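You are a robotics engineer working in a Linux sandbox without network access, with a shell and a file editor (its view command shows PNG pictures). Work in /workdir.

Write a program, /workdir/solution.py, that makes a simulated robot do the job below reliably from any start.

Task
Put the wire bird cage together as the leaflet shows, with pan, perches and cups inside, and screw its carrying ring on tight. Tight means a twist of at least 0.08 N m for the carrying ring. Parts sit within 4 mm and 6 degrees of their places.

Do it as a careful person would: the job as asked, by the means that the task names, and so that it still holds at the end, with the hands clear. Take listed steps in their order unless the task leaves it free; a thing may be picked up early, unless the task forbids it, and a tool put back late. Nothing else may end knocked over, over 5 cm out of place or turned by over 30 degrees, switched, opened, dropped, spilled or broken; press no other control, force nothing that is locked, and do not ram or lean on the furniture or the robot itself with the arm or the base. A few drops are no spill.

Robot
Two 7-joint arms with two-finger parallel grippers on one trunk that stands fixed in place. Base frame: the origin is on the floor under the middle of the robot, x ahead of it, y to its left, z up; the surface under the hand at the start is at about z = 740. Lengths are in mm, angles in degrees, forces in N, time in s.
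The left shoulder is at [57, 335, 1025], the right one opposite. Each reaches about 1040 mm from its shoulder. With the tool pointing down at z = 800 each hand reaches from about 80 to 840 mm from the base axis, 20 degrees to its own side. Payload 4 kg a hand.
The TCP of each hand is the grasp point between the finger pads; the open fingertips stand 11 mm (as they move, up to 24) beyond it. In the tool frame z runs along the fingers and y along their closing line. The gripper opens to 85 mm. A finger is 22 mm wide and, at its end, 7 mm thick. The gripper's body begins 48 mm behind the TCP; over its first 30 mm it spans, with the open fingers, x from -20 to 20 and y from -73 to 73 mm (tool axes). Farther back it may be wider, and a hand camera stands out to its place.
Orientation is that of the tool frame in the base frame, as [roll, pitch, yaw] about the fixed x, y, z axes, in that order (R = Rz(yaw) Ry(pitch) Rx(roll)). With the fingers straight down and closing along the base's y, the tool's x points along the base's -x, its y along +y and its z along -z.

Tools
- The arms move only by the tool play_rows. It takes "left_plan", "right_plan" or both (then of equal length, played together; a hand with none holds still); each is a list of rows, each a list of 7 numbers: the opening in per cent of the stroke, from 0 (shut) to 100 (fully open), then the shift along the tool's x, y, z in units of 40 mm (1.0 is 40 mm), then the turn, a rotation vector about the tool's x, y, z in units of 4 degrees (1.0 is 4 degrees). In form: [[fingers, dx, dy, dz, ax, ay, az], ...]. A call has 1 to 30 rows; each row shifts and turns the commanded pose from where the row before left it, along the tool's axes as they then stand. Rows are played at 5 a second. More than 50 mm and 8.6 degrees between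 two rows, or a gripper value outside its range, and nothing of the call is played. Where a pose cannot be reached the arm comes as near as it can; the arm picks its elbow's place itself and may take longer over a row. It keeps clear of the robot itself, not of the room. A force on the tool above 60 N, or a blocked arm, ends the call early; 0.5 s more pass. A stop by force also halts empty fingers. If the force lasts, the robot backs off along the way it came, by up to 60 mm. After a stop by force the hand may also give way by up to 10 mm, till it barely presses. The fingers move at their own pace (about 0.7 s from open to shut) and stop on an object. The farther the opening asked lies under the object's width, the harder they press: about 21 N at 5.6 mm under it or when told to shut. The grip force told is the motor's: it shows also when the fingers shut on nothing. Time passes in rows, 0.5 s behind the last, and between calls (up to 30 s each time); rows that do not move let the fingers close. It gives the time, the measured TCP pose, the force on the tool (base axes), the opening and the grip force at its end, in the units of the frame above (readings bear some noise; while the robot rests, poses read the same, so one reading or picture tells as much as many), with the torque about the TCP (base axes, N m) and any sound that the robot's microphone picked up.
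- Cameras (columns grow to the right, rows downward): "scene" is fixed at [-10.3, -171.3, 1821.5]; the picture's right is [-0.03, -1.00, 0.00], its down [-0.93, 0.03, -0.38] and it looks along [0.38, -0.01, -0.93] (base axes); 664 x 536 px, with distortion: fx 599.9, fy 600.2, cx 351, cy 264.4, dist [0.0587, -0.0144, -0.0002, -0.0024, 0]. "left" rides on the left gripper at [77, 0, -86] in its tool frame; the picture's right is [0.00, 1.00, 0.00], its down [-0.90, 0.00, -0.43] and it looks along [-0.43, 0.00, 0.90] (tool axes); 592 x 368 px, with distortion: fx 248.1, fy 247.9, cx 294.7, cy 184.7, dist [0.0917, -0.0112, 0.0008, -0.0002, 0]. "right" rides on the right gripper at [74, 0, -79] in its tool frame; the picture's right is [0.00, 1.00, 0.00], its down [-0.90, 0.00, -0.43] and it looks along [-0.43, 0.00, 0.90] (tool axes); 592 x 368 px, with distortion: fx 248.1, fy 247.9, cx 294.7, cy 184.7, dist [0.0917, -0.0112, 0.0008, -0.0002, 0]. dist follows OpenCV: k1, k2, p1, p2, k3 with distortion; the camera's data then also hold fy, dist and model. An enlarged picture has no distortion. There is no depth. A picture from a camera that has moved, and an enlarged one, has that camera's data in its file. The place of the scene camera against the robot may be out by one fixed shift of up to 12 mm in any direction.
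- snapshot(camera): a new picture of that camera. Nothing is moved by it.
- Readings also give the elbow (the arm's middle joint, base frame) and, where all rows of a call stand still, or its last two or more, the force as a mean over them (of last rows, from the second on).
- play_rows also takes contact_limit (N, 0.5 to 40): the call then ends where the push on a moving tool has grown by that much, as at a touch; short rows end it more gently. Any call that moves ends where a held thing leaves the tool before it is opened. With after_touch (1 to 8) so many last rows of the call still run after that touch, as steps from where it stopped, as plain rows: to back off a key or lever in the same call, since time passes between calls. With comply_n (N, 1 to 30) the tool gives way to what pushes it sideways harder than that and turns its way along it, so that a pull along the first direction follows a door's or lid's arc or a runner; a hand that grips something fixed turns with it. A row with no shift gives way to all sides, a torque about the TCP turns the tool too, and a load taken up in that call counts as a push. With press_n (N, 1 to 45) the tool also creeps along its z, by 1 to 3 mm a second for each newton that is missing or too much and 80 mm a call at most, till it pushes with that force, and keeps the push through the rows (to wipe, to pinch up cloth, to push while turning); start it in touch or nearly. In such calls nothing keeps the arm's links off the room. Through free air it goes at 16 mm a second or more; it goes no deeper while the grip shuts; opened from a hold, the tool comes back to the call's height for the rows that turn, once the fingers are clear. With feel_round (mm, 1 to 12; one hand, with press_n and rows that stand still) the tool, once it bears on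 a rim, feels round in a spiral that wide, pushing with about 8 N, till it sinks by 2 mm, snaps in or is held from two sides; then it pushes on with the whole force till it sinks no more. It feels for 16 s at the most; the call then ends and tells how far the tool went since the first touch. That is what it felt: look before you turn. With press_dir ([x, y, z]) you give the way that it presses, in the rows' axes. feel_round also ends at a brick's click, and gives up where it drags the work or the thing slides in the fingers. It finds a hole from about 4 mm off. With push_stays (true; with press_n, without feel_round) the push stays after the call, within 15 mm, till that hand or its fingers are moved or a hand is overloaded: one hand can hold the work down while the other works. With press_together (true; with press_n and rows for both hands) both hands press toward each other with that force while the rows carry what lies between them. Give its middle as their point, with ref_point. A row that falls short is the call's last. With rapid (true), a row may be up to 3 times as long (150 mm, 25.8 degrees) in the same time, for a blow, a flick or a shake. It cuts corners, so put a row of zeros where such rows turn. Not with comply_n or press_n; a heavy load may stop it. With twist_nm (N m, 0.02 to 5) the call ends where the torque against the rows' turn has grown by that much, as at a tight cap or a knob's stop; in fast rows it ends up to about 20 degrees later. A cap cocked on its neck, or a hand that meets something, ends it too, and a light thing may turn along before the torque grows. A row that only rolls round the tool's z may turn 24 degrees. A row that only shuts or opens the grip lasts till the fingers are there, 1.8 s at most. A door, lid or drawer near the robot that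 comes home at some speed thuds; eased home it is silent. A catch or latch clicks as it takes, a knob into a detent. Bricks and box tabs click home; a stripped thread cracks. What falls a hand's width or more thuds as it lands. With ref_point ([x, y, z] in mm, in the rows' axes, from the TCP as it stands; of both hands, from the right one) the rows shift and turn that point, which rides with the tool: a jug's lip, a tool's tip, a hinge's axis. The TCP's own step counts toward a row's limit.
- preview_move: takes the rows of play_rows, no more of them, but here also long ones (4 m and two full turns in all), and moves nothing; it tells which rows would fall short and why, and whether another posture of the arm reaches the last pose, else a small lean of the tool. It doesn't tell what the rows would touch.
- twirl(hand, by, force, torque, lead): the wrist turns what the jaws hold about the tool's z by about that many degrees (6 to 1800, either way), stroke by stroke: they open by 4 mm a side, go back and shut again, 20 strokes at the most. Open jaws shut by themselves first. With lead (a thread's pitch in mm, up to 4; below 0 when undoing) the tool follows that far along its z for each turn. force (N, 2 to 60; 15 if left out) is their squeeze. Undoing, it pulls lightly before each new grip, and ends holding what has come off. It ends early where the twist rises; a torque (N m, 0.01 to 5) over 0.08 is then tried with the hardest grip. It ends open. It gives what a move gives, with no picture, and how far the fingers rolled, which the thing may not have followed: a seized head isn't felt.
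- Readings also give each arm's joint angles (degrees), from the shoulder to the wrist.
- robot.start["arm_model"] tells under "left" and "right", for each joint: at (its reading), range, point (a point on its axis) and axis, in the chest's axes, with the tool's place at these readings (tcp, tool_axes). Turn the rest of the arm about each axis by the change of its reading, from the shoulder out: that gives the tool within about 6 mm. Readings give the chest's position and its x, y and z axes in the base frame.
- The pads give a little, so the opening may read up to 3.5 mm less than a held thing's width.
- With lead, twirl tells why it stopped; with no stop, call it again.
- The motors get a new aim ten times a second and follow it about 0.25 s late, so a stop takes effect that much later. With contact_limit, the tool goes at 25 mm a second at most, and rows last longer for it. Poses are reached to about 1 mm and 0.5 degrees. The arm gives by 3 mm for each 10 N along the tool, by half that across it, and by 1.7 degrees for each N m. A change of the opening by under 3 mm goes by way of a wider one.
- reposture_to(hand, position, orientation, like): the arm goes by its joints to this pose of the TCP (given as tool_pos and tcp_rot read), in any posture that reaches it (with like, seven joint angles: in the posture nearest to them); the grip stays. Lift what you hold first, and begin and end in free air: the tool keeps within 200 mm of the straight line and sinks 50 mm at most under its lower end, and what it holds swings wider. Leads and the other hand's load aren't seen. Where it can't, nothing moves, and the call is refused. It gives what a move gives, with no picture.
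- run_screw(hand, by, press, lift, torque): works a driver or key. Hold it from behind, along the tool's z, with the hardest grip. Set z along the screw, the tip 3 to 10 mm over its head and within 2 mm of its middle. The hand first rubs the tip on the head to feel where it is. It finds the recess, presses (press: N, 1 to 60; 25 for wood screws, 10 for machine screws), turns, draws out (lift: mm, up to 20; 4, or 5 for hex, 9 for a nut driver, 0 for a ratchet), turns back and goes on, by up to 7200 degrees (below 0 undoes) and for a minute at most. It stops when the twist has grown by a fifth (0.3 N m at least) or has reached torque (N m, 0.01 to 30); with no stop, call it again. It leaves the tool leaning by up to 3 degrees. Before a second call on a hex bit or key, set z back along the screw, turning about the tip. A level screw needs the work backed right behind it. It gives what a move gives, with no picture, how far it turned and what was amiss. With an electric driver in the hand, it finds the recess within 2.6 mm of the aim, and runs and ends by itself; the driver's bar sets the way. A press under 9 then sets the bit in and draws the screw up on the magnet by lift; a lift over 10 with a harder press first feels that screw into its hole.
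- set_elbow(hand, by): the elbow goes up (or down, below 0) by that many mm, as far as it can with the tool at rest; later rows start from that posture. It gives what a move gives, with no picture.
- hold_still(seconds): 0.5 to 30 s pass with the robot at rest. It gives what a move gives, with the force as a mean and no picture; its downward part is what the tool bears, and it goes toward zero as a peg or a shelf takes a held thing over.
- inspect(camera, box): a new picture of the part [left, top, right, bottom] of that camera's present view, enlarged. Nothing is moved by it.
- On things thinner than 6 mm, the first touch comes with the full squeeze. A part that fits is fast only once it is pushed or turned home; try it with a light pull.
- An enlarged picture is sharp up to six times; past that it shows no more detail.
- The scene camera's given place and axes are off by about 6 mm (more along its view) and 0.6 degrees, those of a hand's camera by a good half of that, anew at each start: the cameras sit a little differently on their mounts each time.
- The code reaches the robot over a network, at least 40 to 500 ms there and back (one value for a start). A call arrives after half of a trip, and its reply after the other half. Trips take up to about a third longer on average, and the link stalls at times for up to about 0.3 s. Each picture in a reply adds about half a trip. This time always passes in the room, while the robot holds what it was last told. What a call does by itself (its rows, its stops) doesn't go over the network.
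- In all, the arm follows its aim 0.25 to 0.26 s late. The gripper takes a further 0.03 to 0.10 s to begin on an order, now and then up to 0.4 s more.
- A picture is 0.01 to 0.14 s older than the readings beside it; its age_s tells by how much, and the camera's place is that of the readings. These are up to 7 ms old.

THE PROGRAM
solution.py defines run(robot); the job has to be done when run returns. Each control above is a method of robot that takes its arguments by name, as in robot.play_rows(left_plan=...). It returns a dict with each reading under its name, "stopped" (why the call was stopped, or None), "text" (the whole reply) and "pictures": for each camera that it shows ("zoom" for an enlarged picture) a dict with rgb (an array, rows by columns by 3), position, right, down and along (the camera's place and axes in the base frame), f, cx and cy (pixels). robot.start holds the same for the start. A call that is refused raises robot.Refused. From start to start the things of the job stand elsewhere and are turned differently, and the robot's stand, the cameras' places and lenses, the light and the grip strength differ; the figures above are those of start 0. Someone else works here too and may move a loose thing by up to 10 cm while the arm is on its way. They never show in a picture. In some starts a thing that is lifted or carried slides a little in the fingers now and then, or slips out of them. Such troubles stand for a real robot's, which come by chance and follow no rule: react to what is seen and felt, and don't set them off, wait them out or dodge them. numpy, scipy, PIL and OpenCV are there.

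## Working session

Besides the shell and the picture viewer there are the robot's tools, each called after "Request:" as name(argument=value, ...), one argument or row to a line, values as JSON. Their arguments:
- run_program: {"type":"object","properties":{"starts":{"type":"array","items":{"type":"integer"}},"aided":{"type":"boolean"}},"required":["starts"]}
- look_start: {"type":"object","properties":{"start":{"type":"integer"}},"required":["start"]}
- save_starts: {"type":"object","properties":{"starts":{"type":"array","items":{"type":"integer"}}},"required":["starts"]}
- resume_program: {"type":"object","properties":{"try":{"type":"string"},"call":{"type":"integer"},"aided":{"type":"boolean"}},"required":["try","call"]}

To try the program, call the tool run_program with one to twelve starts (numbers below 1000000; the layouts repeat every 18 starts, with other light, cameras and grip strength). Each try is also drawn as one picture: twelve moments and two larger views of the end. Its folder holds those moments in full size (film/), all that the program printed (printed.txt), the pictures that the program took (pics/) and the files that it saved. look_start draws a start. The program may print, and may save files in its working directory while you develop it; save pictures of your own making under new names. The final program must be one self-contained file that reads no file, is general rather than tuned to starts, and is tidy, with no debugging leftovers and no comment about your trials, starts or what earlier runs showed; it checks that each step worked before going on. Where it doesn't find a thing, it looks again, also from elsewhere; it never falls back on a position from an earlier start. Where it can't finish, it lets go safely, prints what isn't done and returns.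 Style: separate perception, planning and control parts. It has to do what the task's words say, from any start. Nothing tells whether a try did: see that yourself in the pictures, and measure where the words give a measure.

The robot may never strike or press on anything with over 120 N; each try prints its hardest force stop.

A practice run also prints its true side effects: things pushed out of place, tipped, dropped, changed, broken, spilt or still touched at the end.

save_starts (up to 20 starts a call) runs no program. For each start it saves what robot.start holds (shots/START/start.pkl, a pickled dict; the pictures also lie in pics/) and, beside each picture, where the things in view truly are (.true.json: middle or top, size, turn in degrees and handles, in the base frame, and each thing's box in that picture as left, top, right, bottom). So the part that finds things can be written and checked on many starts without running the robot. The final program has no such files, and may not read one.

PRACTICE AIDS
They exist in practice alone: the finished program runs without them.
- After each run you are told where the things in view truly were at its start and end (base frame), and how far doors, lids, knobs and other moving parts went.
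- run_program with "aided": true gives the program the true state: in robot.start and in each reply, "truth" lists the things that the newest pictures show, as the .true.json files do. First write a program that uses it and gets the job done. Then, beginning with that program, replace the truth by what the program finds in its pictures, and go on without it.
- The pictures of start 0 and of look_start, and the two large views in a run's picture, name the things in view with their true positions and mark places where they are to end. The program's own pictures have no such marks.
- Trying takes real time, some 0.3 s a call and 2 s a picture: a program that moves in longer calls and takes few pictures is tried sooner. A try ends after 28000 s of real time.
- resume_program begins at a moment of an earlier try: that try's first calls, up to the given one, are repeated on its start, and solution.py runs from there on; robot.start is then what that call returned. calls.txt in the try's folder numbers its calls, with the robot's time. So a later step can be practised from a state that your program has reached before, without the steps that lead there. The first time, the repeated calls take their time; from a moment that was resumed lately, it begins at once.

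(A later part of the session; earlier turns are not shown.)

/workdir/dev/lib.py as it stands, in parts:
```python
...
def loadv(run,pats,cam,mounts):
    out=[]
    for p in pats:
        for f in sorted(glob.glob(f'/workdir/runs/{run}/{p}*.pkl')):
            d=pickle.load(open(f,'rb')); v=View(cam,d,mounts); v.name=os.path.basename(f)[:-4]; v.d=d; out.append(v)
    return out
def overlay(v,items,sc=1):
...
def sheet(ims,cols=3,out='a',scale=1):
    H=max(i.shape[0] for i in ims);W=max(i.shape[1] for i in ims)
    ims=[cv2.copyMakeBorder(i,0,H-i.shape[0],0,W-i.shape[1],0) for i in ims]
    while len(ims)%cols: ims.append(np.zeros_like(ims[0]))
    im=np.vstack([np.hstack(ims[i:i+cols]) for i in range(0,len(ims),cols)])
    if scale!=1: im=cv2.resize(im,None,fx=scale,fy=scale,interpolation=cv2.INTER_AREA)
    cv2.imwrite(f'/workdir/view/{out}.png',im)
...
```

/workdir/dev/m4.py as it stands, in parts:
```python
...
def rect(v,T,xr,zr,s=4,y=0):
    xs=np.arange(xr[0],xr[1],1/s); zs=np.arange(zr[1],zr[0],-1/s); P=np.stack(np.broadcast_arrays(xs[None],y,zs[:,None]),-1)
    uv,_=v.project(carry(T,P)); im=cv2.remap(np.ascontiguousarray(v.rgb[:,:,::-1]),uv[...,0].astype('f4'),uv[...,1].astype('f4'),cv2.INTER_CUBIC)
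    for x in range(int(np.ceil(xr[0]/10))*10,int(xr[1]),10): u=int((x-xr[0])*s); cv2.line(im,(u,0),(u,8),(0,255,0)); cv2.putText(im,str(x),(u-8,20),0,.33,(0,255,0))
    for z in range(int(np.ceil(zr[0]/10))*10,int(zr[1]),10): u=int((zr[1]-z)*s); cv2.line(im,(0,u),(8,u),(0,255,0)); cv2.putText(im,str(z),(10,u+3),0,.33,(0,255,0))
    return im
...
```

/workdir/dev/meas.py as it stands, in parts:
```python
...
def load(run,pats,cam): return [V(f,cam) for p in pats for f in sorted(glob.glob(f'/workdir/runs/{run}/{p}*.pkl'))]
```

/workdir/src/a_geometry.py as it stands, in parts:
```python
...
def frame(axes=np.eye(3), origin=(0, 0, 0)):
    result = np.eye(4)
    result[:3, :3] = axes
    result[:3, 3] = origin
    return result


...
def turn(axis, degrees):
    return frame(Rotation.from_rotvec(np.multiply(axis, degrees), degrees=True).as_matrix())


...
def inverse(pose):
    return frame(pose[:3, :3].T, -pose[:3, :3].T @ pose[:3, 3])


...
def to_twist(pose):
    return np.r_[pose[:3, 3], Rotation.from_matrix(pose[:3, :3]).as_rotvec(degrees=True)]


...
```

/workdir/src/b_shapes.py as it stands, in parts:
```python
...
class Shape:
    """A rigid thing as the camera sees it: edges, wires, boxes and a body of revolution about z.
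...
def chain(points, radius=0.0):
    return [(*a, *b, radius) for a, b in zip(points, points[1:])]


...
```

```bash
cd /workdir/runs/005_start16 && python3 ../../dev/mont.py /workdir/view/a.png 3 1 0 021*.png 023*.png 025*.png 027*.png 028*.png 030*.png 031*.png 033*.png 036*.png 037*.png 018*.png 019*.png; cat ../../dev/mont.py; ls /workdir/view; ls ../007_start16/*.png | xargs -n1 basename | tr '\n' ' '
```

```text
import sys,glob,numpy as np,cv2,os
# usage: mont.py out cols scale rot files...
out,cols,scale,rot=sys.argv[1],int(sys.argv[2]),float(sys.argv[3]),int(sys.argv[4])
ims=[]
for f in sys.argv[5:]:
    im=cv2.imread(f)
    if rot: im=im[::-1,::-1].copy()
    im=cv2.resize(im,None,fx=scale,fy=scale,interpolation=cv2.INTER_CUBIC if scale>1 else cv2.INTER_AREA)
    cv2.putText(im,os.path.basename(f)[:-4],(4,im.shape[0]-6),0,0.45,(0,255,255),1)
    ims.append(im)
H=max(i.shape[0] for i in ims);W=max(i.shape[1] for i in ims)
ims=[cv2.copyMakeBorder(i,0,H-i.shape[0],0,W-i.shape[1],0) for i in ims]
while len(ims)%cols: ims.append(np.zeros_like(ims[0]))
cv2.imwrite(out,np.vstack([np.hstack(ims[i:i+cols]) for i in range(0,len(ims),cols)]))
a.png
b.png
sheet0.png
sheet1.png
sheet2.png
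000_calright0.png 001_calright0_z0.png 002_calright0_z1.png 003_calright0_z2.png 004_calright-90.png 005_calright-90_z0.png 006_calright-90_z1.png 007_calright-90_z2.png 008_calright180.png 009_calright180_z0.png 010_calright180_z1.png 011_calright180_z2.png 012_calright90.png 013_calright90_z0.png 014_calright90_z1.png 015_calright90_z2.png 016_calright90.png 017_calright90_z0.png 018_calright90_z1.png 019_calright90_z2.png 020_calleft0.png 021_calleft0_z0.png 022_calleft0_z1.png 023_calleft0_z2.png 024_calleft-90.png 025_calleft-90_z0.png 026_calleft-90_z1.png 027_calleft-90_z2.png 028_calleft180.png 029_calleft180_z0.png 030_calleft180_z1.png 031_calleft180_z2.png 032_calleft90.png 033_calleft90_z0.png 034_calleft90_z1.png 035_calleft90_z2.png 036_calleft-90.png 037_calleft-90_z0.png 038_calleft-90_z1.png 039_calleft-90_z2.png 040_door.png 041_door_z0.png 042_ringed.png 043_ringed_z0.png 044_ringed_z1.png 045_ringed.png 046_ringed_z0.png 047_ringed_z1.png 048_long.png 049_long_z0.png 050_long_z1.png 051_long.png 052_long_z0.png 053_long_z1.png 054_long.png 055_long_z0.png 056_long_z1.png film.png 
```

View /workdir/view/a.png

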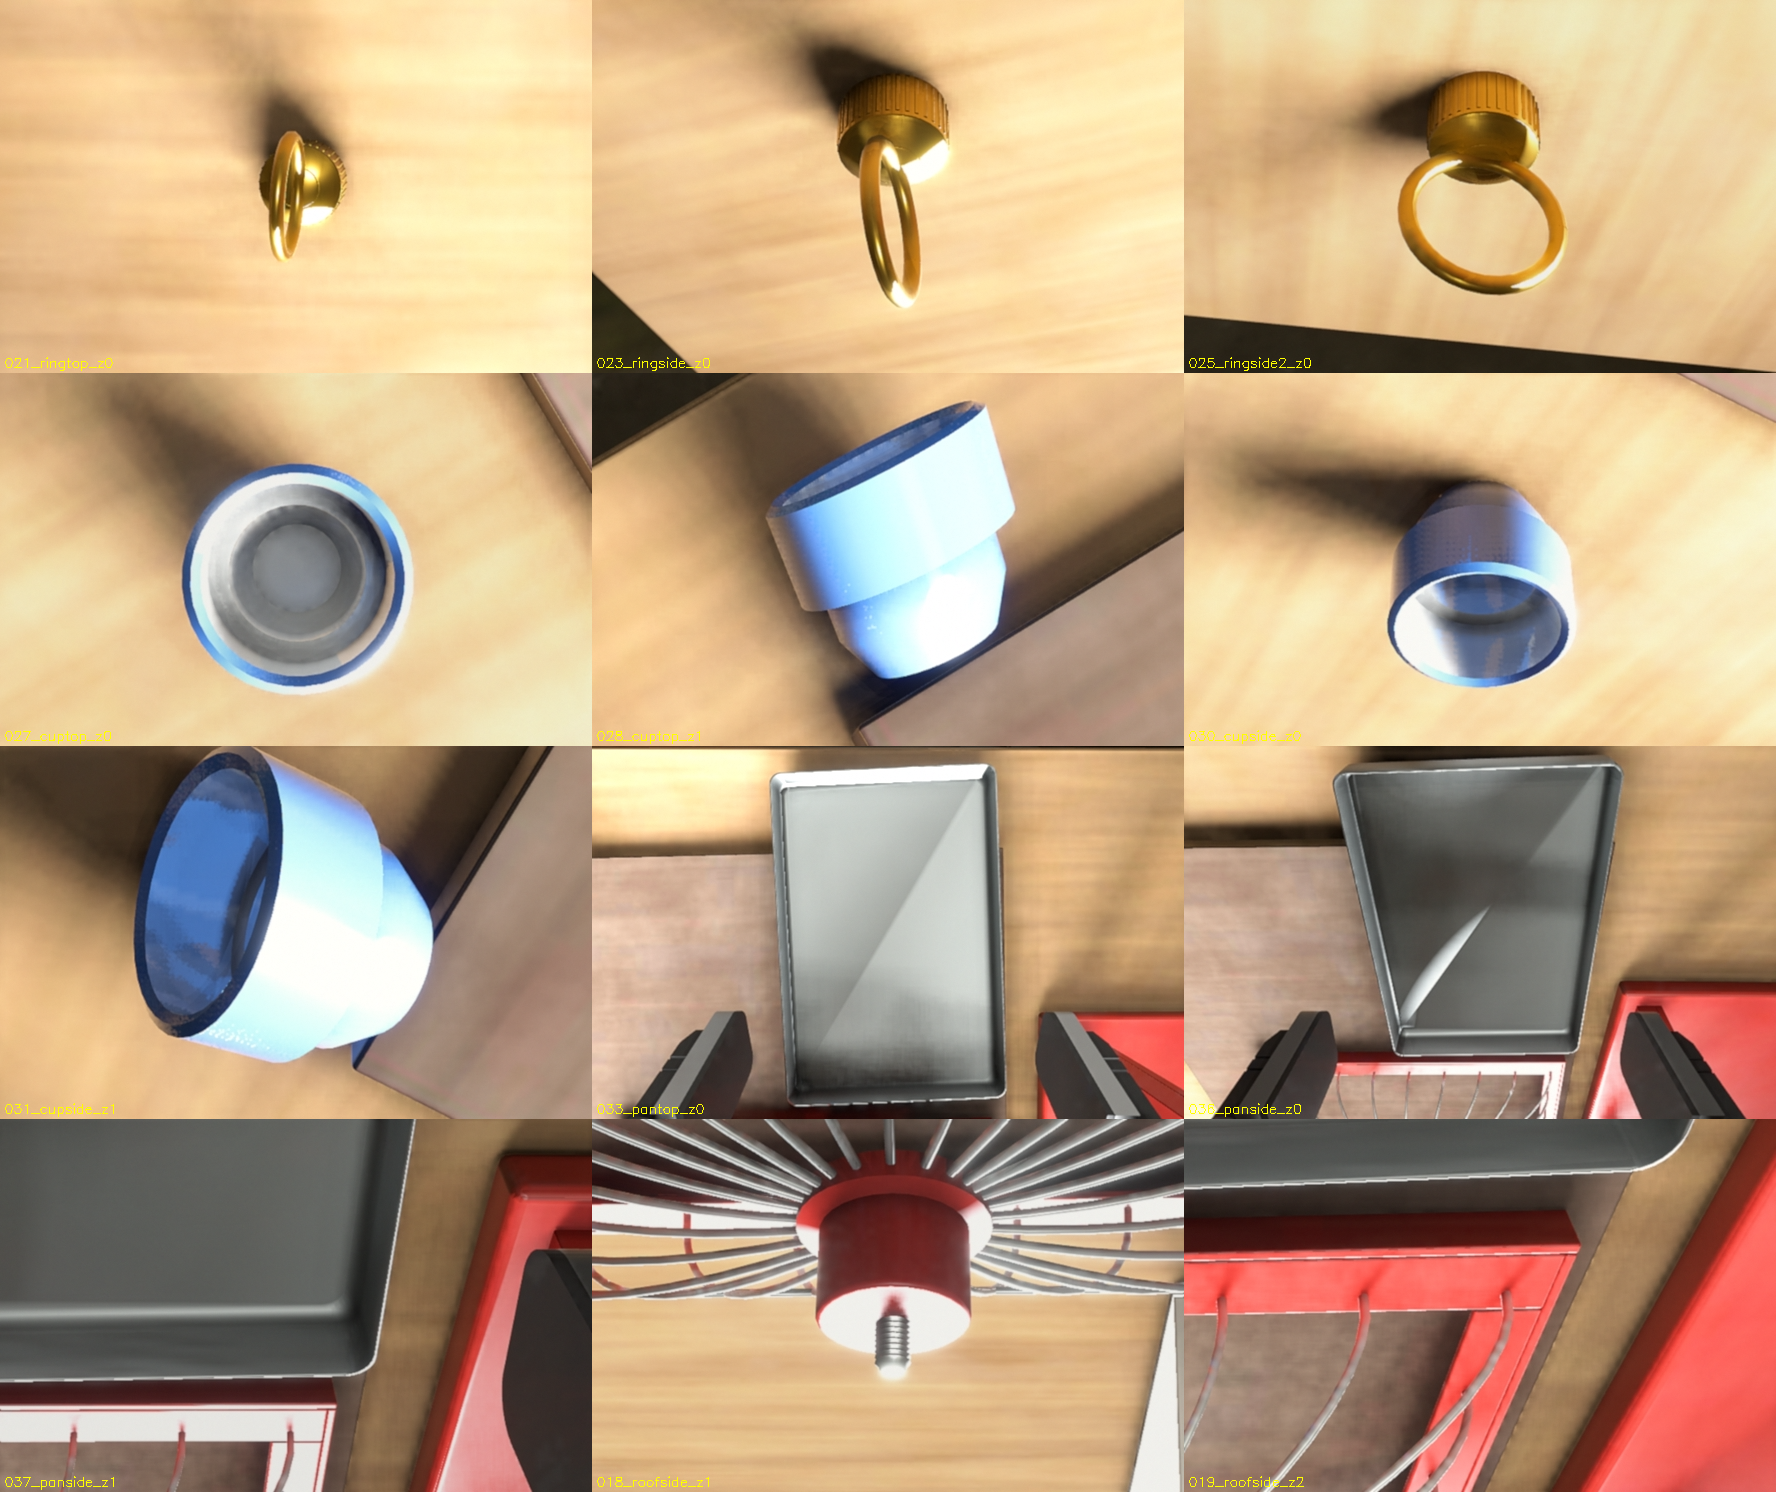

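```bash
cd /workdir/runs/007_start16 && python3 ../../dev/mont.py /workdir/view/b.png 3 1 0 040*.png 041*.png 043*.png 046*.png 052*.png 055*.png ../005_start16/039*.png ../005_start16/038*.png ../005_start16/049*.png
```

```text
(no output)
```

View /workdir/view/b.png

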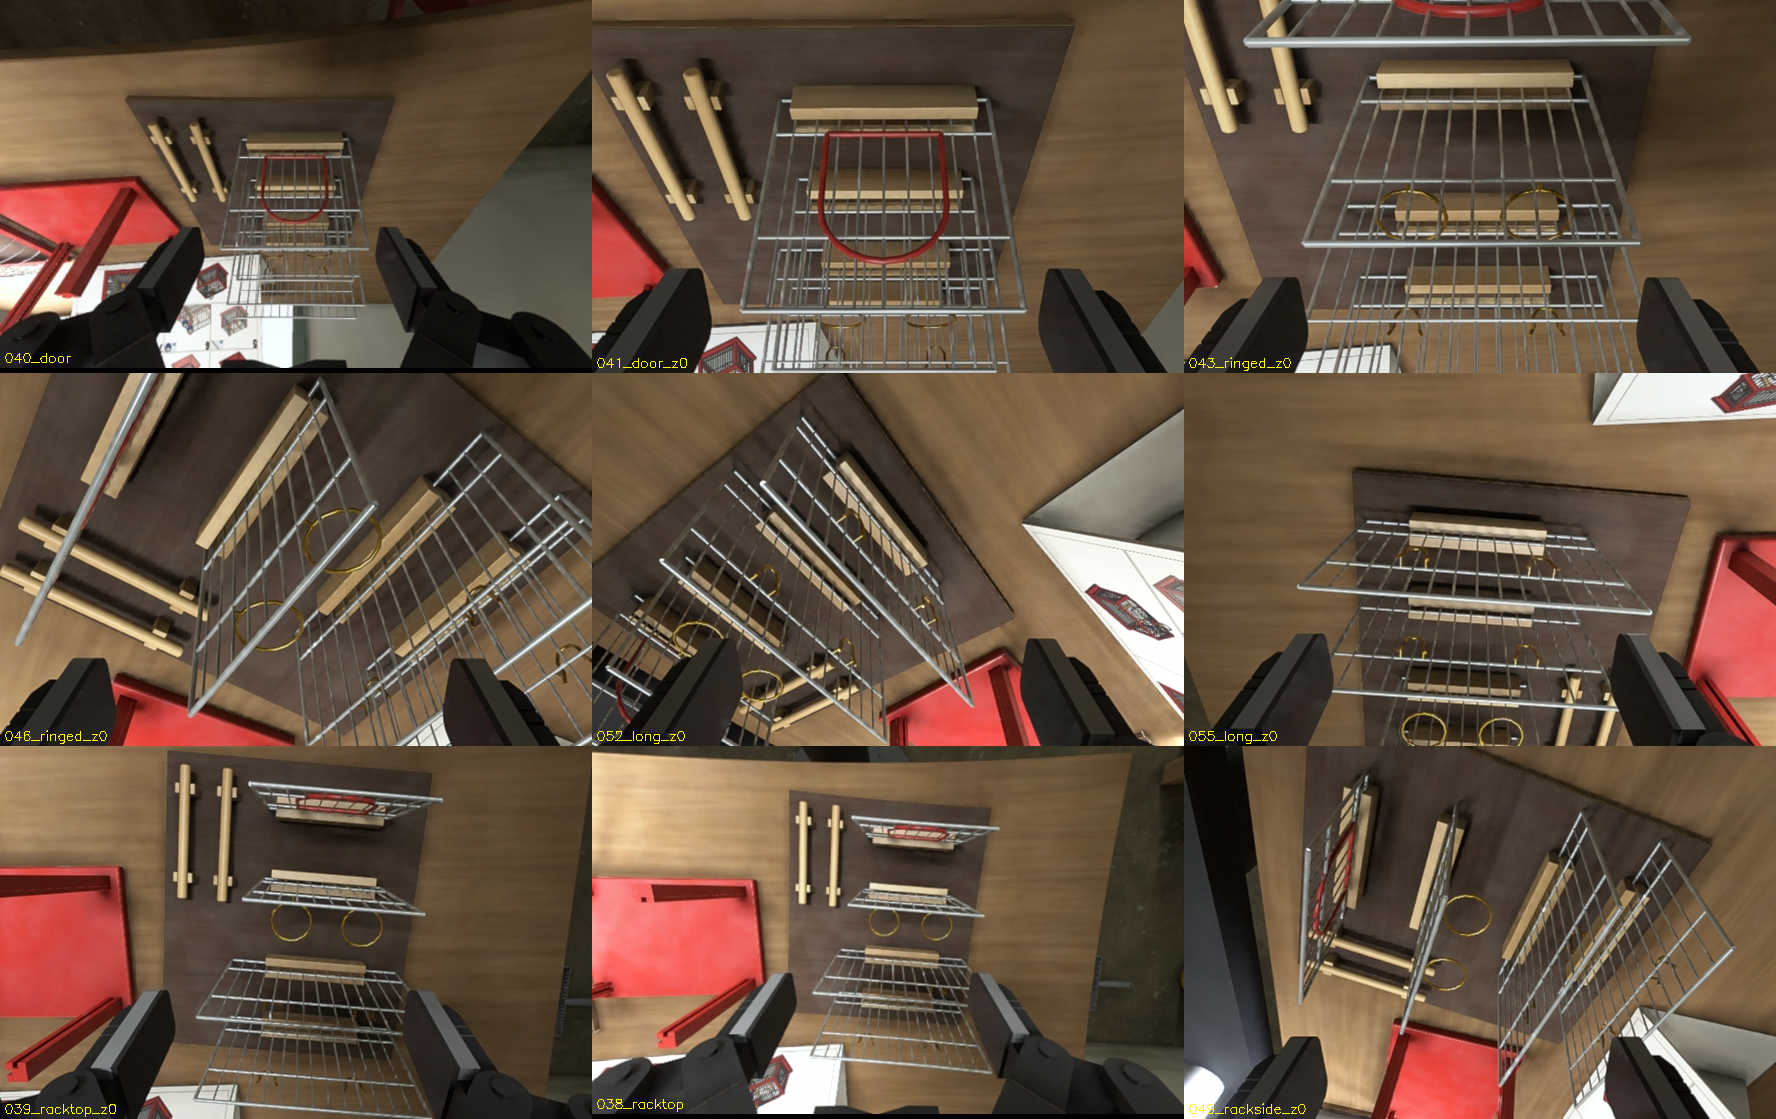

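```bash
cd /workdir && python3 - <<'E'
import pickle,numpy as np
np.set_printoptions(precision=3,suppress=True,linewidth=170)
d=pickle.load(open('shots/0/start.pkl','rb'))
print(d.keys())
for h in('left','right'):
    m=d['arm_model'][h]
    print(h,m if not isinstance(m,dict) else '')
    if isinstance(m,dict):
        for k,v in m.items():
            if isinstance(v,list) and isinstance(v[0],dict):
                for j in v: print('  ',j)
            else: print(k,v)
for s in range(18):
    d=pickle.load(open(f'shots/{s}/start.pkl','rb'))
    print(s,d['left_tool_pos'],d['left_tcp_rot'],d['right_tool_pos'],d['right_tcp_rot'],np.array(d['pictures']['scene']['position']).round(), d['chest position'],[ (p['rgb'].shape[:2],round(p['f'])) for p in d['pictures'].values()])
E
```

```text
dict_keys(['stopped', 'text', 'time_s', 'left_tool_pos', 'left_tcp_rot', 'left_wrist_force', 'left_moment', 'left_finger_gap', 'left_grasp_force', 'left_joint angles', 'left_elbow', 'right_tool_pos', 'right_tcp_rot', 'right_wrist_force', 'right_moment', 'right_finger_gap', 'right_grasp_force', 'right_joint angles', 'right_elbow', 'chest position', 'chest axes', 'pictures', 'arm_model'])
left 
at [-32.69, 28.1, -81.92, 89.28, 27.85, 86.91, 130.1]
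range [[-175.0, 175.0], [-126.0, 126.0], [-175.0, 175.0], [2.0, 145.0], [-175.0, 175.0], [-117.0, 117.0], [-175.0, 175.0]]
point [[60.0, 330.0, -128.4], [57.1, 334.5, 0.0], [137.0, 393.4, 185.6], [216.2, 443.2, 374.2], [346.3, 280.4, 365.7], [414.4, 199.4, 359.8], [414.1, 199.5, 192.4]]
axis [[0.0, 0.0, -1.0], [-0.5401, 0.8416, 0.0], [0.3963, 0.2544, 0.8822], [0.6591, 0.59, -0.4663], [0.6441, -0.763, -0.055], [0.7642, 0.645, 0.0002], [-0.0006, 0.001, -1.0]]
slides [False, False, False, False, False, False, False]
tcp [414.0, 199.6, 50.3]
tool_axes [[-1.0, -0.0013, 0.0006], [-0.0013, 1.0, 0.001], [-0.0006, 0.001, -1.0]]
right 
at [-14.38, 30.97, -49.51, 84.06, 23.8, 75.9, 143.13]
range [[-175.0, 175.0], [-126.0, 126.0], [-175.0, 175.0], [2.0, 145.0], [-175.0, 175.0], [-117.0, 117.0], [-175.0, 175.0]]
point [[60.0, -330.0, -128.4], [58.7, -335.2, 0.0], [161.9, -368.3, 180.4], [263.8, -390.1, 363.3], [422.5, -263.7, 315.0], [504.6, -201.9, 289.2], [504.5, -201.8, 121.7]]
axis [[0.0, 0.0, 1.0], [0.2483, 0.9687, 0.0], [-0.4985, 0.1278, -0.8575], [-0.4705, 0.7909, 0.3913], [-0.7758, -0.582, 0.2436], [-0.6001, 0.7999, -0.0001], [-0.0001, 0.0, 1.0]]
slides [False, False, False, False, False, False, False]
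tcp [504.5, -201.8, -20.3]
tool_axes [[-1.0, -0.0001, -0.0001], [-0.0001, 1.0, 0.0], [0.0001, 0.0, -1.0]]
0 [414.0, 199.8, 1075.0] [179.9, 0.0, -179.9] [504.6, -201.7, 1004.3] [180.0, 0.0, -180.0] [ -10. -171. 1822.] [-0.0, 0.0, 1024.7] [((536, 664), 600), ((368, 592), 248), ((368, 592), 248)]
1 [512.2, 317.1, 1042.2] [-180.0, 0.0, 180.0] [529.9, -119.6, 1026.6] [180.0, 0.0, -180.0] [ -31. -189. 2178.] [-0.0, -0.1, 1024.8] [((536, 664), 738), ((368, 592), 248), ((368, 592), 248)]
2 [445.5, 311.2, 1070.6] [180.0, 0.1, 179.9] [375.3, -23.9, 1029.7] [-180.0, 0.0, -180.0] [ -39. -313. 2194.] [-0.2, -0.0, 1025.1] [((536, 664), 738), ((368, 592), 248), ((368, 592), 248)]
3 [491.6, 231.5, 1029.3] [-180.0, 0.0, -180.0] [512.3, -180.9, 1036.4] [180.0, 0.0, -180.0] [ -32. -390. 2194.] [0.1, -0.0, 1024.7] [((536, 664), 738), ((368, 592), 248), ((368, 592), 248)]
4 [509.1, 189.6, 1047.0] [180.0, 0.0, 179.9] [473.6, -266.8, 1022.3] [180.0, 0.1, 179.9] [ 183.  -19. 1839.] [-0.1, -0.1, 1024.8] [((536, 664), 461), ((368, 592), 248), ((368, 592), 248)]
5 [544.6, 449.4, 1013.5] [180.0, 0.1, 179.9] [523.8, -143.6, 1003.4] [179.9, 0.0, -180.0] [ 260. -282. 1925.] [0.1, 0.3, 1024.7] [((536, 664), 530), ((368, 592), 248), ((368, 592), 248)]
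6 [434.5, 150.6, 1058.4] [180.0, 0.0, -180.0] [503.0, -206.3, 1001.1] [180.0, 0.1, 179.9] [  211. -1038.  1462.] [-0.0, -0.1, 1024.6] [((536, 664), 522), ((368, 592), 248), ((368, 592), 248)]
7 [490.9, 233.6, 1003.9] [180.0, 0.0, 180.0] [423.5, -178.9, 1099.9] [179.9, 0.1, -180.0] [  61.  451. 1533.] [0.0, 0.1, 1024.7] [((536, 664), 731), ((368, 592), 248), ((368, 592), 248)]
8 [434.8, 150.2, 1093.6] [180.0, 0.0, 180.0] [514.4, -175.3, 993.6] [180.0, 0.0, 179.9] [ -45. -344. 2186.] [0.1, -0.1, 1024.9] [((536, 664), 738), ((368, 592), 248), ((368, 592), 248)]
9 [421.2, 184.3, 1073.7] [-180.0, 0.0, 180.0] [399.6, -228.0, 1094.2] [180.0, 0.1, 179.9] [ 255. -432. 1846.] [0.0, 0.1, 1024.8] [((536, 664), 396), ((368, 592), 248), ((368, 592), 248)]
10 [507.2, 195.0, 1054.0] [-180.0, 0.0, 180.0] [425.2, -175.0, 1063.7] [179.9, 0.1, 179.9] [ 169. -300. 1878.] [-0.1, 0.0, 1025.0] [((536, 664), 486), ((368, 592), 248), ((368, 592), 248)]
11 [490.8, 233.8, 1003.0] [-180.0, 0.0, 180.0] [439.5, -135.2, 1088.8] [180.0, 0.0, 180.0] [  38. -183. 2181.] [0.0, 0.0, 1024.8] [((536, 664), 738), ((368, 592), 248), ((368, 592), 248)]
12 [561.8, 411.5, 1010.8] [-180.0, 0.0, 179.9] [448.7, -100.3, 1071.3] [180.0, 0.0, 180.0] [ 195. -152. 1929.] [-0.1, -0.2, 1024.8] [((536, 664), 542), ((368, 592), 248), ((368, 592), 248)]
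13 [435.4, 147.8, 1087.8] [180.0, 0.0, -180.0] [511.1, -301.5, 1032.2] [-180.0, 0.1, -180.0] [  27. -630. 2164.] [0.0, -0.1, 1024.9] [((536, 664), 732), ((368, 592), 248), ((368, 592), 248)]
14 [511.3, 184.2, 1008.0] [-180.0, 0.0, -180.0] [512.4, -180.2, 999.1] [180.0, 0.0, -180.0] [ 162. -306. 1903.] [-0.0, -0.1, 1024.8] [((536, 664), 520), ((368, 592), 248), ((368, 592), 248)]
15 [506.7, 369.2, 1010.9] [180.0, 0.0, 179.9] [445.4, -114.2, 1067.2] [180.0, 0.0, 179.9] [  90. -304. 1859.] [-0.0, 0.1, 1024.6] [((536, 664), 480), ((368, 592), 248), ((368, 592), 248)]
16 [425.3, 174.5, 1063.6] [-180.0, 0.0, -180.0] [518.2, -163.2, 1024.8] [-180.0, 0.0, 179.9] [-121.  242. 1623.] [0.0, -0.1, 1024.9] [((536, 664), 611), ((368, 592), 248), ((368, 592), 248)]
17 [498.9, 215.6, 1045.2] [180.0, 0.0, 180.0] [496.0, -222.0, 1052.9] [-180.0, 0.0, 179.9] [ 255. -298. 1855.] [-0.1, -0.0, 1024.8] [((536, 664), 539), ((368, 592), 248), ((368, 592), 248)]
```

```bash
cd /workdir && cat runs/006_start16/printed.txt | cut -c1-230 | head -90; cat dev/e3.py
```

```text
right go [ 450. -250. 1030.] err [-2.8  1.1 -0.5] [ 0.1 -0.2  0. ] F [0.2, -0.6, 0.8] M [-0.02, -0.01, -0.02] gap 85.1 J [-22.1, 18.3, -45.1, 93.6, 13.4, 73.5, 154.6] t 1.2
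still [ 447.7 -248.5 1029.3] [-0.   0.  -0.1] 2.3 [0.1, -1.2, 0.0] [-0.01, 0.02, -0.03]
still [ 447.7 -248.5 1029.3] [-0.   0.  -0.1] 3.3 [-0.2, -0.8, 0.0] [0.01, 0.01, -0.01]
still [ 447.7 -248.5 1029.3] [-0.   0.  -0.1] 4.4 [0.5, 0.2, 0.2] [-0.01, -0.01, 0.01]
zero [ 447.7 -248.5 1029.3] [-0.   0.  -0.1] 5.2 [0.2, 0.3, -0.5] [-0.02, 0.03, 0.0]
zero [ 447.7 -248.5 1029.3] [-0.   0.  -0.1] 6.0 [-0.6, 0.1, 0.1] [0.0, -0.01, -0.01]
ax0 0.3 [ 448.6 -249.1 1029.4] [-0.   0.  -0.1] 6.7 [0.1, 0.3, 0.1] [0.0, 0.01, 0.01]
ax0 0.3 [ 448.6 -249.1 1029.3] [-0.   0.  -0.1] 7.5 [-0.2, -0.5, 0.6] [-0.01, 0.01, 0.02]
ax0 0.3 [ 448.6 -249.1 1029.3] [-0.   0.  -0.1] 8.3 [0.2, 0.1, -0.1] [0.03, 0.0, 0.03]
ax0 0.3 [ 449.2 -249.8 1029.4] [-0.   0.  -0.1] 9.1 [0.9, 0.7, 0.4] [-0.03, -0.01, 0.02]
ax0 -0.3 [ 449.2 -249.8 1029.3] [-0.   0.  -0.1] 9.8 [-0.1, 0.0, 0.1] [-0.01, -0.02, 0.02]
ax0 -0.3 [ 450.2 -250.4 1029.5] [-0.   0.  -0.1] 10.6 [0.4, -0.5, 0.5] [-0.02, -0.01, 0.04]
ax0 -0.3 [ 450.1 -250.3 1029.4] [-0.   0.  -0.1] 11.4 [-0.2, -0.3, 0.9] [-0.01, 0.01, -0.03]
ax0 -0.3 [ 450.1 -250.3 1029.5] [-0.   0.  -0.1] 12.2 [-0.4, 0.1, 0.9] [0.04, -0.02, 0.0]
ax0 1 [ 450.1 -250.3 1029.5] [-0.   0.  -0.1] 12.9 [0.0, 0.4, 1.1] [0.0, -0.02, 0.0]
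ax0 1 [ 448.6 -250.  1030.1] [-0.   0.  -0.1] 13.7 [-0.8, 0.0, 0.7] [0.01, 0.01, -0.03]
ax0 -1 [ 449.4 -250.4 1029.3] [-0.   0.  -0.1] 14.5 [0.7, -0.3, -1.0] [0.02, -0.02, -0.02]
ax0 -1 [ 450.2 -251.1 1030.3] [-0.   0.  -0.1] 15.3 [0.1, 0.1, -0.6] [-0.01, -0.01, 0.0]
ax1 0.3 [ 450.8 -250.2 1030.3] [-0.   0.  -0.1] 16.1 [0.2, -0.8, -0.4] [0.0, -0.02, 0.01]
ax1 0.3 [ 451.5 -249.3 1030.2] [-0.   0.  -0.1] 16.8 [0.4, -0.4, -0.1] [0.03, 0.05, 0.01]
ax1 0.3 [ 451.5 -249.4 1030. ] [-0.   0.  -0.1] 17.6 [-0.6, 0.0, 0.4] [0.0, 0.02, 0.04]
ax1 0.3 [ 450.2 -248.5 1030. ] [-0.   0.  -0.1] 18.4 [-0.4, -0.7, 0.3] [0.01, -0.02, 0.01]
ax1 -0.3 [ 449.4 -248.  1030.2] [-0.   0.  -0.1] 19.1 [0.5, 0.3, -0.5] [0.02, -0.01, 0.0]
ax1 -0.3 [ 449.4 -248.1 1030.3] [-0.   0.  -0.1] 19.9 [0.4, -0.1, 0.1] [0.01, 0.02, -0.01]
ax1 -0.3 [ 449.4 -249.6 1029.9] [-0.   0.  -0.1] 20.7 [0.4, -1.0, -0.5] [0.0, 0.01, 0.02]
ax1 -0.3 [ 450.3 -250.2 1030.2] [-0.   0.  -0.1] 21.5 [0.1, 0.3, -0.4] [0.01, 0.01, 0.01]
ax1 1 [ 449.9 -249.8 1029.2] [-0. -0.  0.] 22.2 [-0.9, 0.0, -0.1] [0.01, 0.01, 0.0]
ax1 1 [ 449.9 -247.9 1029.3] [-0. -0.  0.] 23.0 [0.5, 0.1, -0.2] [0.04, 0.01, 0.03]
ax1 -1 [ 450.  -248.1 1029.4] [-0.   0.  -0.1] 23.8 [-0.1, -0.1, 1.2] [-0.02, -0.01, 0.0]
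ax1 -1 [ 450.2 -249.7 1029.5] [-0.   0.  -0.1] 24.6 [0.1, -0.5, 0.3] [0.03, 0.01, 0.0]
ax2 0.3 [ 450.2 -249.6 1029.6] [-0.   0.  -0.1] 25.3 [-0.5, 0.7, 0.2] [0.04, -0.02, 0.01]
ax2 0.3 [ 450.2 -249.6 1029.6] [-0.   0.  -0.1] 26.1 [-0.4, 0.2, 0.0] [0.04, 0.0, 0.0]
ax2 0.3 [ 450.1 -249.7 1028.4] [-0.   0.  -0.1] 26.9 [0.0, 0.0, -0.7] [-0.02, -0.01, 0.0]
ax2 0.3 [ 450.1 -249.7 1028.4] [-0.   0.  -0.1] 27.7 [-0.9, -0.1, -0.7] [-0.01, -0.01, -0.03]
ax2 -0.3 [ 450.1 -249.7 1028.5] [-0.   0.  -0.1] 28.5 [-0.1, -0.3, 0.3] [0.01, 0.01, 0.02]
ax2 -0.3 [ 450.1 -249.7 1028.5] [-0.   0.  -0.1] 29.3 [0.1, -0.6, -0.1] [-0.02, 0.01, -0.02]
ax2 -0.3 [ 450.1 -249.7 1028.5] [-0.   0.  -0.1] 30.1 [0.6, 0.9, -0.1] [0.01, 0.01, -0.02]
ax2 -0.3 [ 450.1 -249.7 1028.5] [-0.   0.  -0.1] 30.8 [-0.1, -0.5, 0.3] [-0.01, -0.02, 0.0]
ax2 1 [ 450.1 -249.7 1028.5] [-0.   0.  -0.1] 31.6 [-0.5, 0.3, 0.2] [0.01, -0.02, -0.01]
ax2 1 [ 451.1 -250.  1027.6] [-0.   0.  -0.1] 32.4 [-1.2, -0.4, 0.2] [0.01, 0.02, -0.02]
ax2 -1 [ 450.  -249.4 1028.5] [-0.   0.  -0.1] 33.2 [-0.5, 1.1, 0.1] [0.02, 0.01, 0.0]
ax2 -1 [ 450.2 -249.6 1029.6] [-0.   0.  -0.1] 33.9 [-0.1, -0.2, -0.4] [0.02, 0.01, -0.01]
rx 0.2 [ 450.3 -249.6 1029.6] [-0.   0.  -0.1] 34.7 [-1.0, 0.7, 1.3] [-0.01, -0.02, 0.01]
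rx 0.2 [ 449.5 -250.4 1029.6] [-0.   0.  -0.1] 35.5 [0.2, 0.1, -0.3] [0.01, 0.0, 0.0]
rx 0.2 [ 450.  -250.  1029.7] [-0.7 -0.1 -0. ] 36.2 [0.2, 0.5, 1.0] [-0.03, -0.01, 0.01]
rx -0.2 [ 450.  -250.2 1029.8] [-0.7 -0.2 -0.1] 37.0 [-0.1, -1.2, -0.3] [-0.01, -0.01, 0.03]
rx -0.2 [ 449.7 -249.8 1030.8] [-0.2 -0.1 -0.1] 37.8 [0.5, -0.3, 0.6] [0.01, -0.02, -0.01]
rx -0.2 [ 449.6 -249.9 1029.7] [-0.2 -0.1 -0. ] 38.6 [-0.1, -0.1, -0.3] [0.02, 0.01, -0.01]
real 44.18290328979492
right go [ 450. -150. 1000.] err [ 2.2  2.4 -1.8] [ 0.3  0.3 -0.1] F [-0.1, 0.6, -0.5] M [0.03, 0.01, 0.01] gap 85.1 J [-5.4, 25.6, -44.3, 90.6, 18.2, 71.4, 137.9] t 39.9
time_s: 43.6
left_tool_pos: [430.3, 129.5, 1217.0]
left_tcp_rot: [179.7, -44.5, -89.7]
left_wrist_force: [-1.0, 0.2, -0.1]
left_moment: [-0.03, 0.0, 0.01]
left_finger_gap: 85.0
left_grasp_force: 0.1
left_joint angles: [-6.6, 7.9, -4.6, 82.9, -43.8, 91.0, 91.8]
left_elbow: [114.0, 343.3, 1443.1]
right_tool_pos: [452.3, -147.4, 999.1]
right_tcp_rot: [179.7, -0.3, 179.9]
right_wrist_force: [0.6, 0.3, 0.3]
right_moment: [-0.01, 0.03, -0.01]
right_finger_gap: 85.1
right_grasp_force: 0.2
right_joint angles: [-5.5, 25.5, -44.3, 90.6, 18.1, 71.5, 138.0]
right_elbow: [237.2, -354.1, 1405.6]
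chest position: [0.0, -0.1, 1024.9]
chest axes: [[1.0, 0.0, 0.0], [0.0, 1.0, 0.0], [0.0, 0.0, 1.0]]
right go [ 450. -150. 1000.] err [-1.9 -3.   2. ] [-0.3 -0.3  0. ] F [0.2, 1.2, 0.6] M [0.0, -0.01, 0.01] gap 85.1 J [7.5, 20.3, -23.7, 92.0, 9.0, 69.5, 56.9] t 47.2
right fingers 100 85.1 0.1 [0.5, 0.5, -0.7]
right fingers 55 46.9 0.1 [-0.2, -0.9, -0.2]
right fingers 35 30.5 0.1 [0.7, -0.5, -0.1]
right fingers 0 0.0 14.7 [0.3, -0.1, -0.5]
right go [ 450. -150. 1000.] err [ 0.1  0.9 -0.4] [ 0.1  0.2 -0.3] F [0.4, 0.2, -0.5] M [-0.01, -0.03, 0.02] gap 0.0 J [20.5, 19.3, -5.7, 91.9, 1.8, 69.0, -26.8] t 56.0
real 71.02707433700562
def run(robot):
    t0=time.time()
    x=X(robot); h='right'
    def show(tag):
        p,R=x.pose(h); print(tag,p,Rot.from_matrix(R@DOWN.T).as_rotvec(degrees=True),x.last['time_s'],x.last[h+'_wrist_force'],x.last[h+'_moment'])
    x.go(h,[450,-250,1030],DOWN)
    for i in range(3): x.last=robot.hold_still(seconds=0.5); show('still')
    for i in range(2): x.play(h,[[100,0,0,0,0,0,0]]); show('zero')
    for ax in range(3):
        for d in (0.3,0.3,0.3,0.3,-0.3,-0.3,-0.3,-0.3,1,1,-1,-1):
            r=[100,0,0,0,0,0,0]; r[1+ax]=d/40; x.play(h,[r]); show(f'ax{ax} {d}')
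    for d in (0.2,0.2,0.2,-0.2,-0.2,-0.2):
        x.play(h,[[100,0,0,0,d/4,0,0]]); show(f'rx {d}')
    print('real',time.time()-t0)
    # look at the right gripper with the left camera
    x.go(h,[450,-150,1000],DOWN)
    p,R=x.campose('left',[430,-150,1080],420,-90,20)
    for k in range(2):
        try:
            x.last=robot.reposture_to(hand='left',position=list(map(float,p)),orientation=list(map(float,Rot.from_matrix(R@Rz(180)).as_euler('xyz',degrees=True)))); print(x.last['text']); break
        except robot.Refused as e: print('refused',e); break
    pic=x.snap('left','grip'); x.zoom_at('left',pic,[430,-150,1080],1.8,'gripz')
    x.go(h,[450,-150,1000],Rz(-90)@DOWN)
    for g in (100,55,35,0):
        x.fingers(h,g); x.zoom_at('left',pic,[450,-150,1050],2.4,f'grip{g}')
    x.go(h,[450,-150,1000],Rz(-180)@DOWN)
    x.zoom_at('left',pic,[480,-150,1060],2.4,'gripz')
    print('real',time.time()-t0)
```

```bash
cd /workdir && ls runs/006_start16/*.png && cat > dev/m8.py <<'E'
from m4 import *
ims=[]
for pat,plane in(('001',0),('002',1),('003',1),('005',1),('006',0)):
    v=loadv('006_start16',[pat],'left',M)[0]; p,R=v.d['tool']['right']; T=frame(R,p)
    ims.append(rect(v,T@(np.eye(4) if plane==0 else turn(Z,90)),(-100,110) if plane==0 else (-80,80),(-230,40),2.2)[::1])
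sheet(ims,5,'a')
E
cd dev && python3 m8.py
```

```text
runs/006_start16/000_grip.png
runs/006_start16/001_gripz.png
runs/006_start16/002_grip100.png
runs/006_start16/003_grip55.png
runs/006_start16/004_grip35.png
runs/006_start16/005_grip0.png
runs/006_start16/006_gripz.png
runs/006_start16/film.png
```

View /workdir/view/a.png

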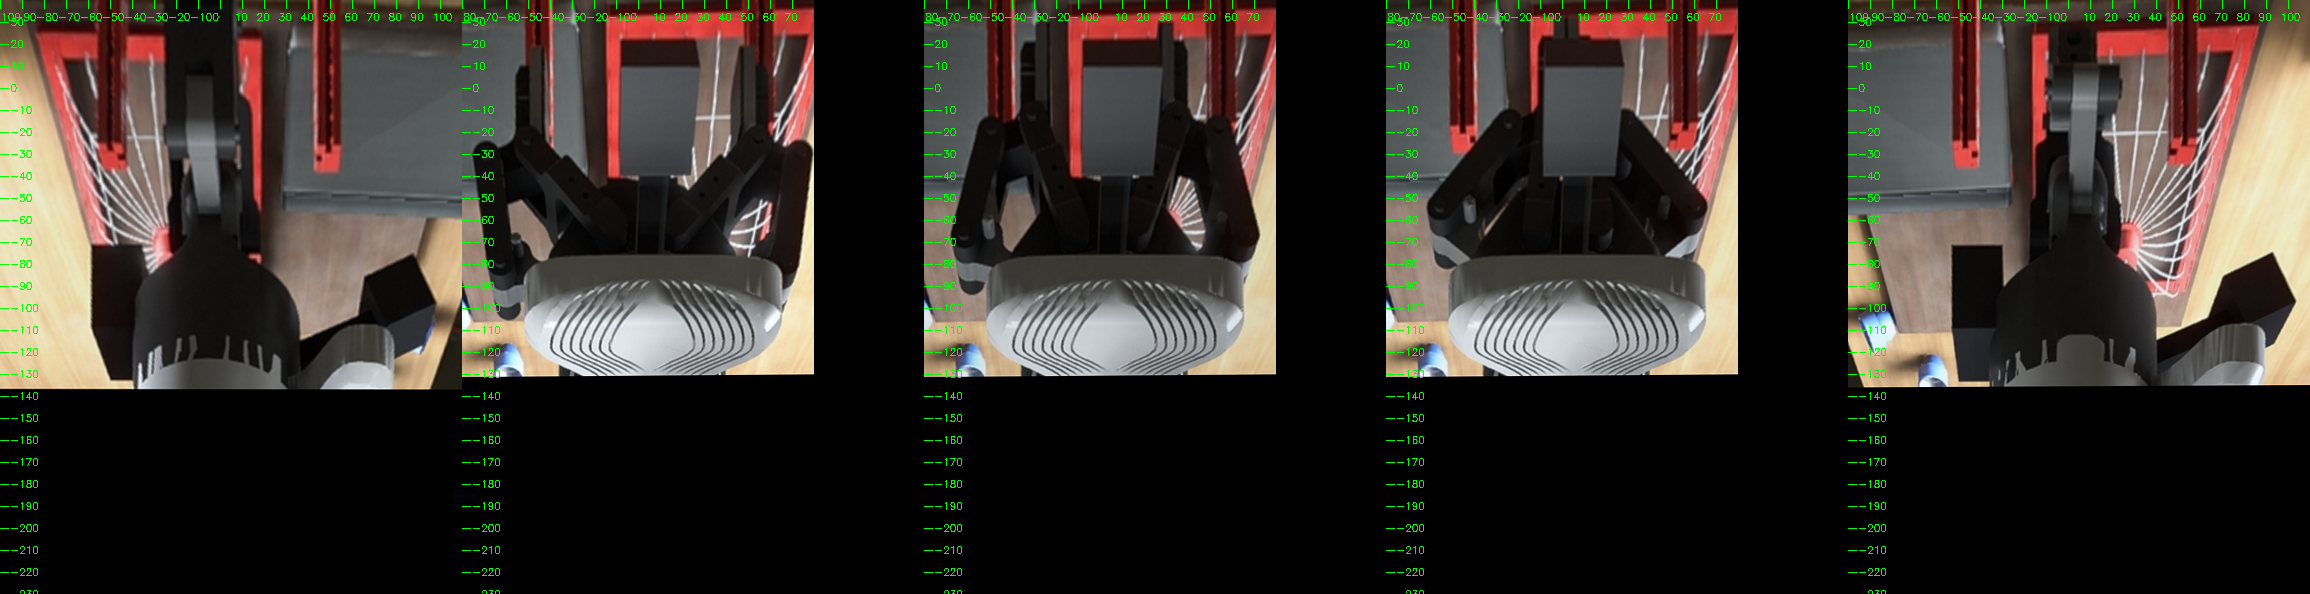

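```bash
cd /workdir && cat > dev/m9.py <<'E'
from m4 import *
def pads(g=42.5,t=11,w=11,th=6.6):
    L=[]
    for s in(-1,1):
        L+=chain([(w,s*g,t-37),(w,s*g,t),(-w,s*g,t),(-w,s*g,t-37)])+chain([(w,s*g,t),(w,s*(g+th),t),(w,s*(g+th),t-20)])
    return Shape(L)
ims=[]
for run,pat,c in(('005_start16','033','right'),('007_start16','041','left'),('007_start16','055','left'),('005_start16','036','right')):
    v=loadv(run,[pat],c,M)[0]; p,R=v.d['tool'][c]; T=frame(R,p)
    im=overlay(v,[(pads(),T)],3)
    ims.append(im[560:])
    print(v.focal,to_twist(inverse(T)@v.stated))
sheet(ims,1,'a')
E
cd dev && python3 m9.py
```

```text
409.8 [ 77.09   1.14 -85.44 -19.9  -20.03  88.36]
483.3 [ 75.95   0.25 -86.08 -19.94 -20.09  88.37]
409.7 [ 77.45   0.6  -86.3  -19.95 -19.94  88.39]
409.8 [ 76.86   0.29 -85.83 -19.97 -19.85  88.48]
```

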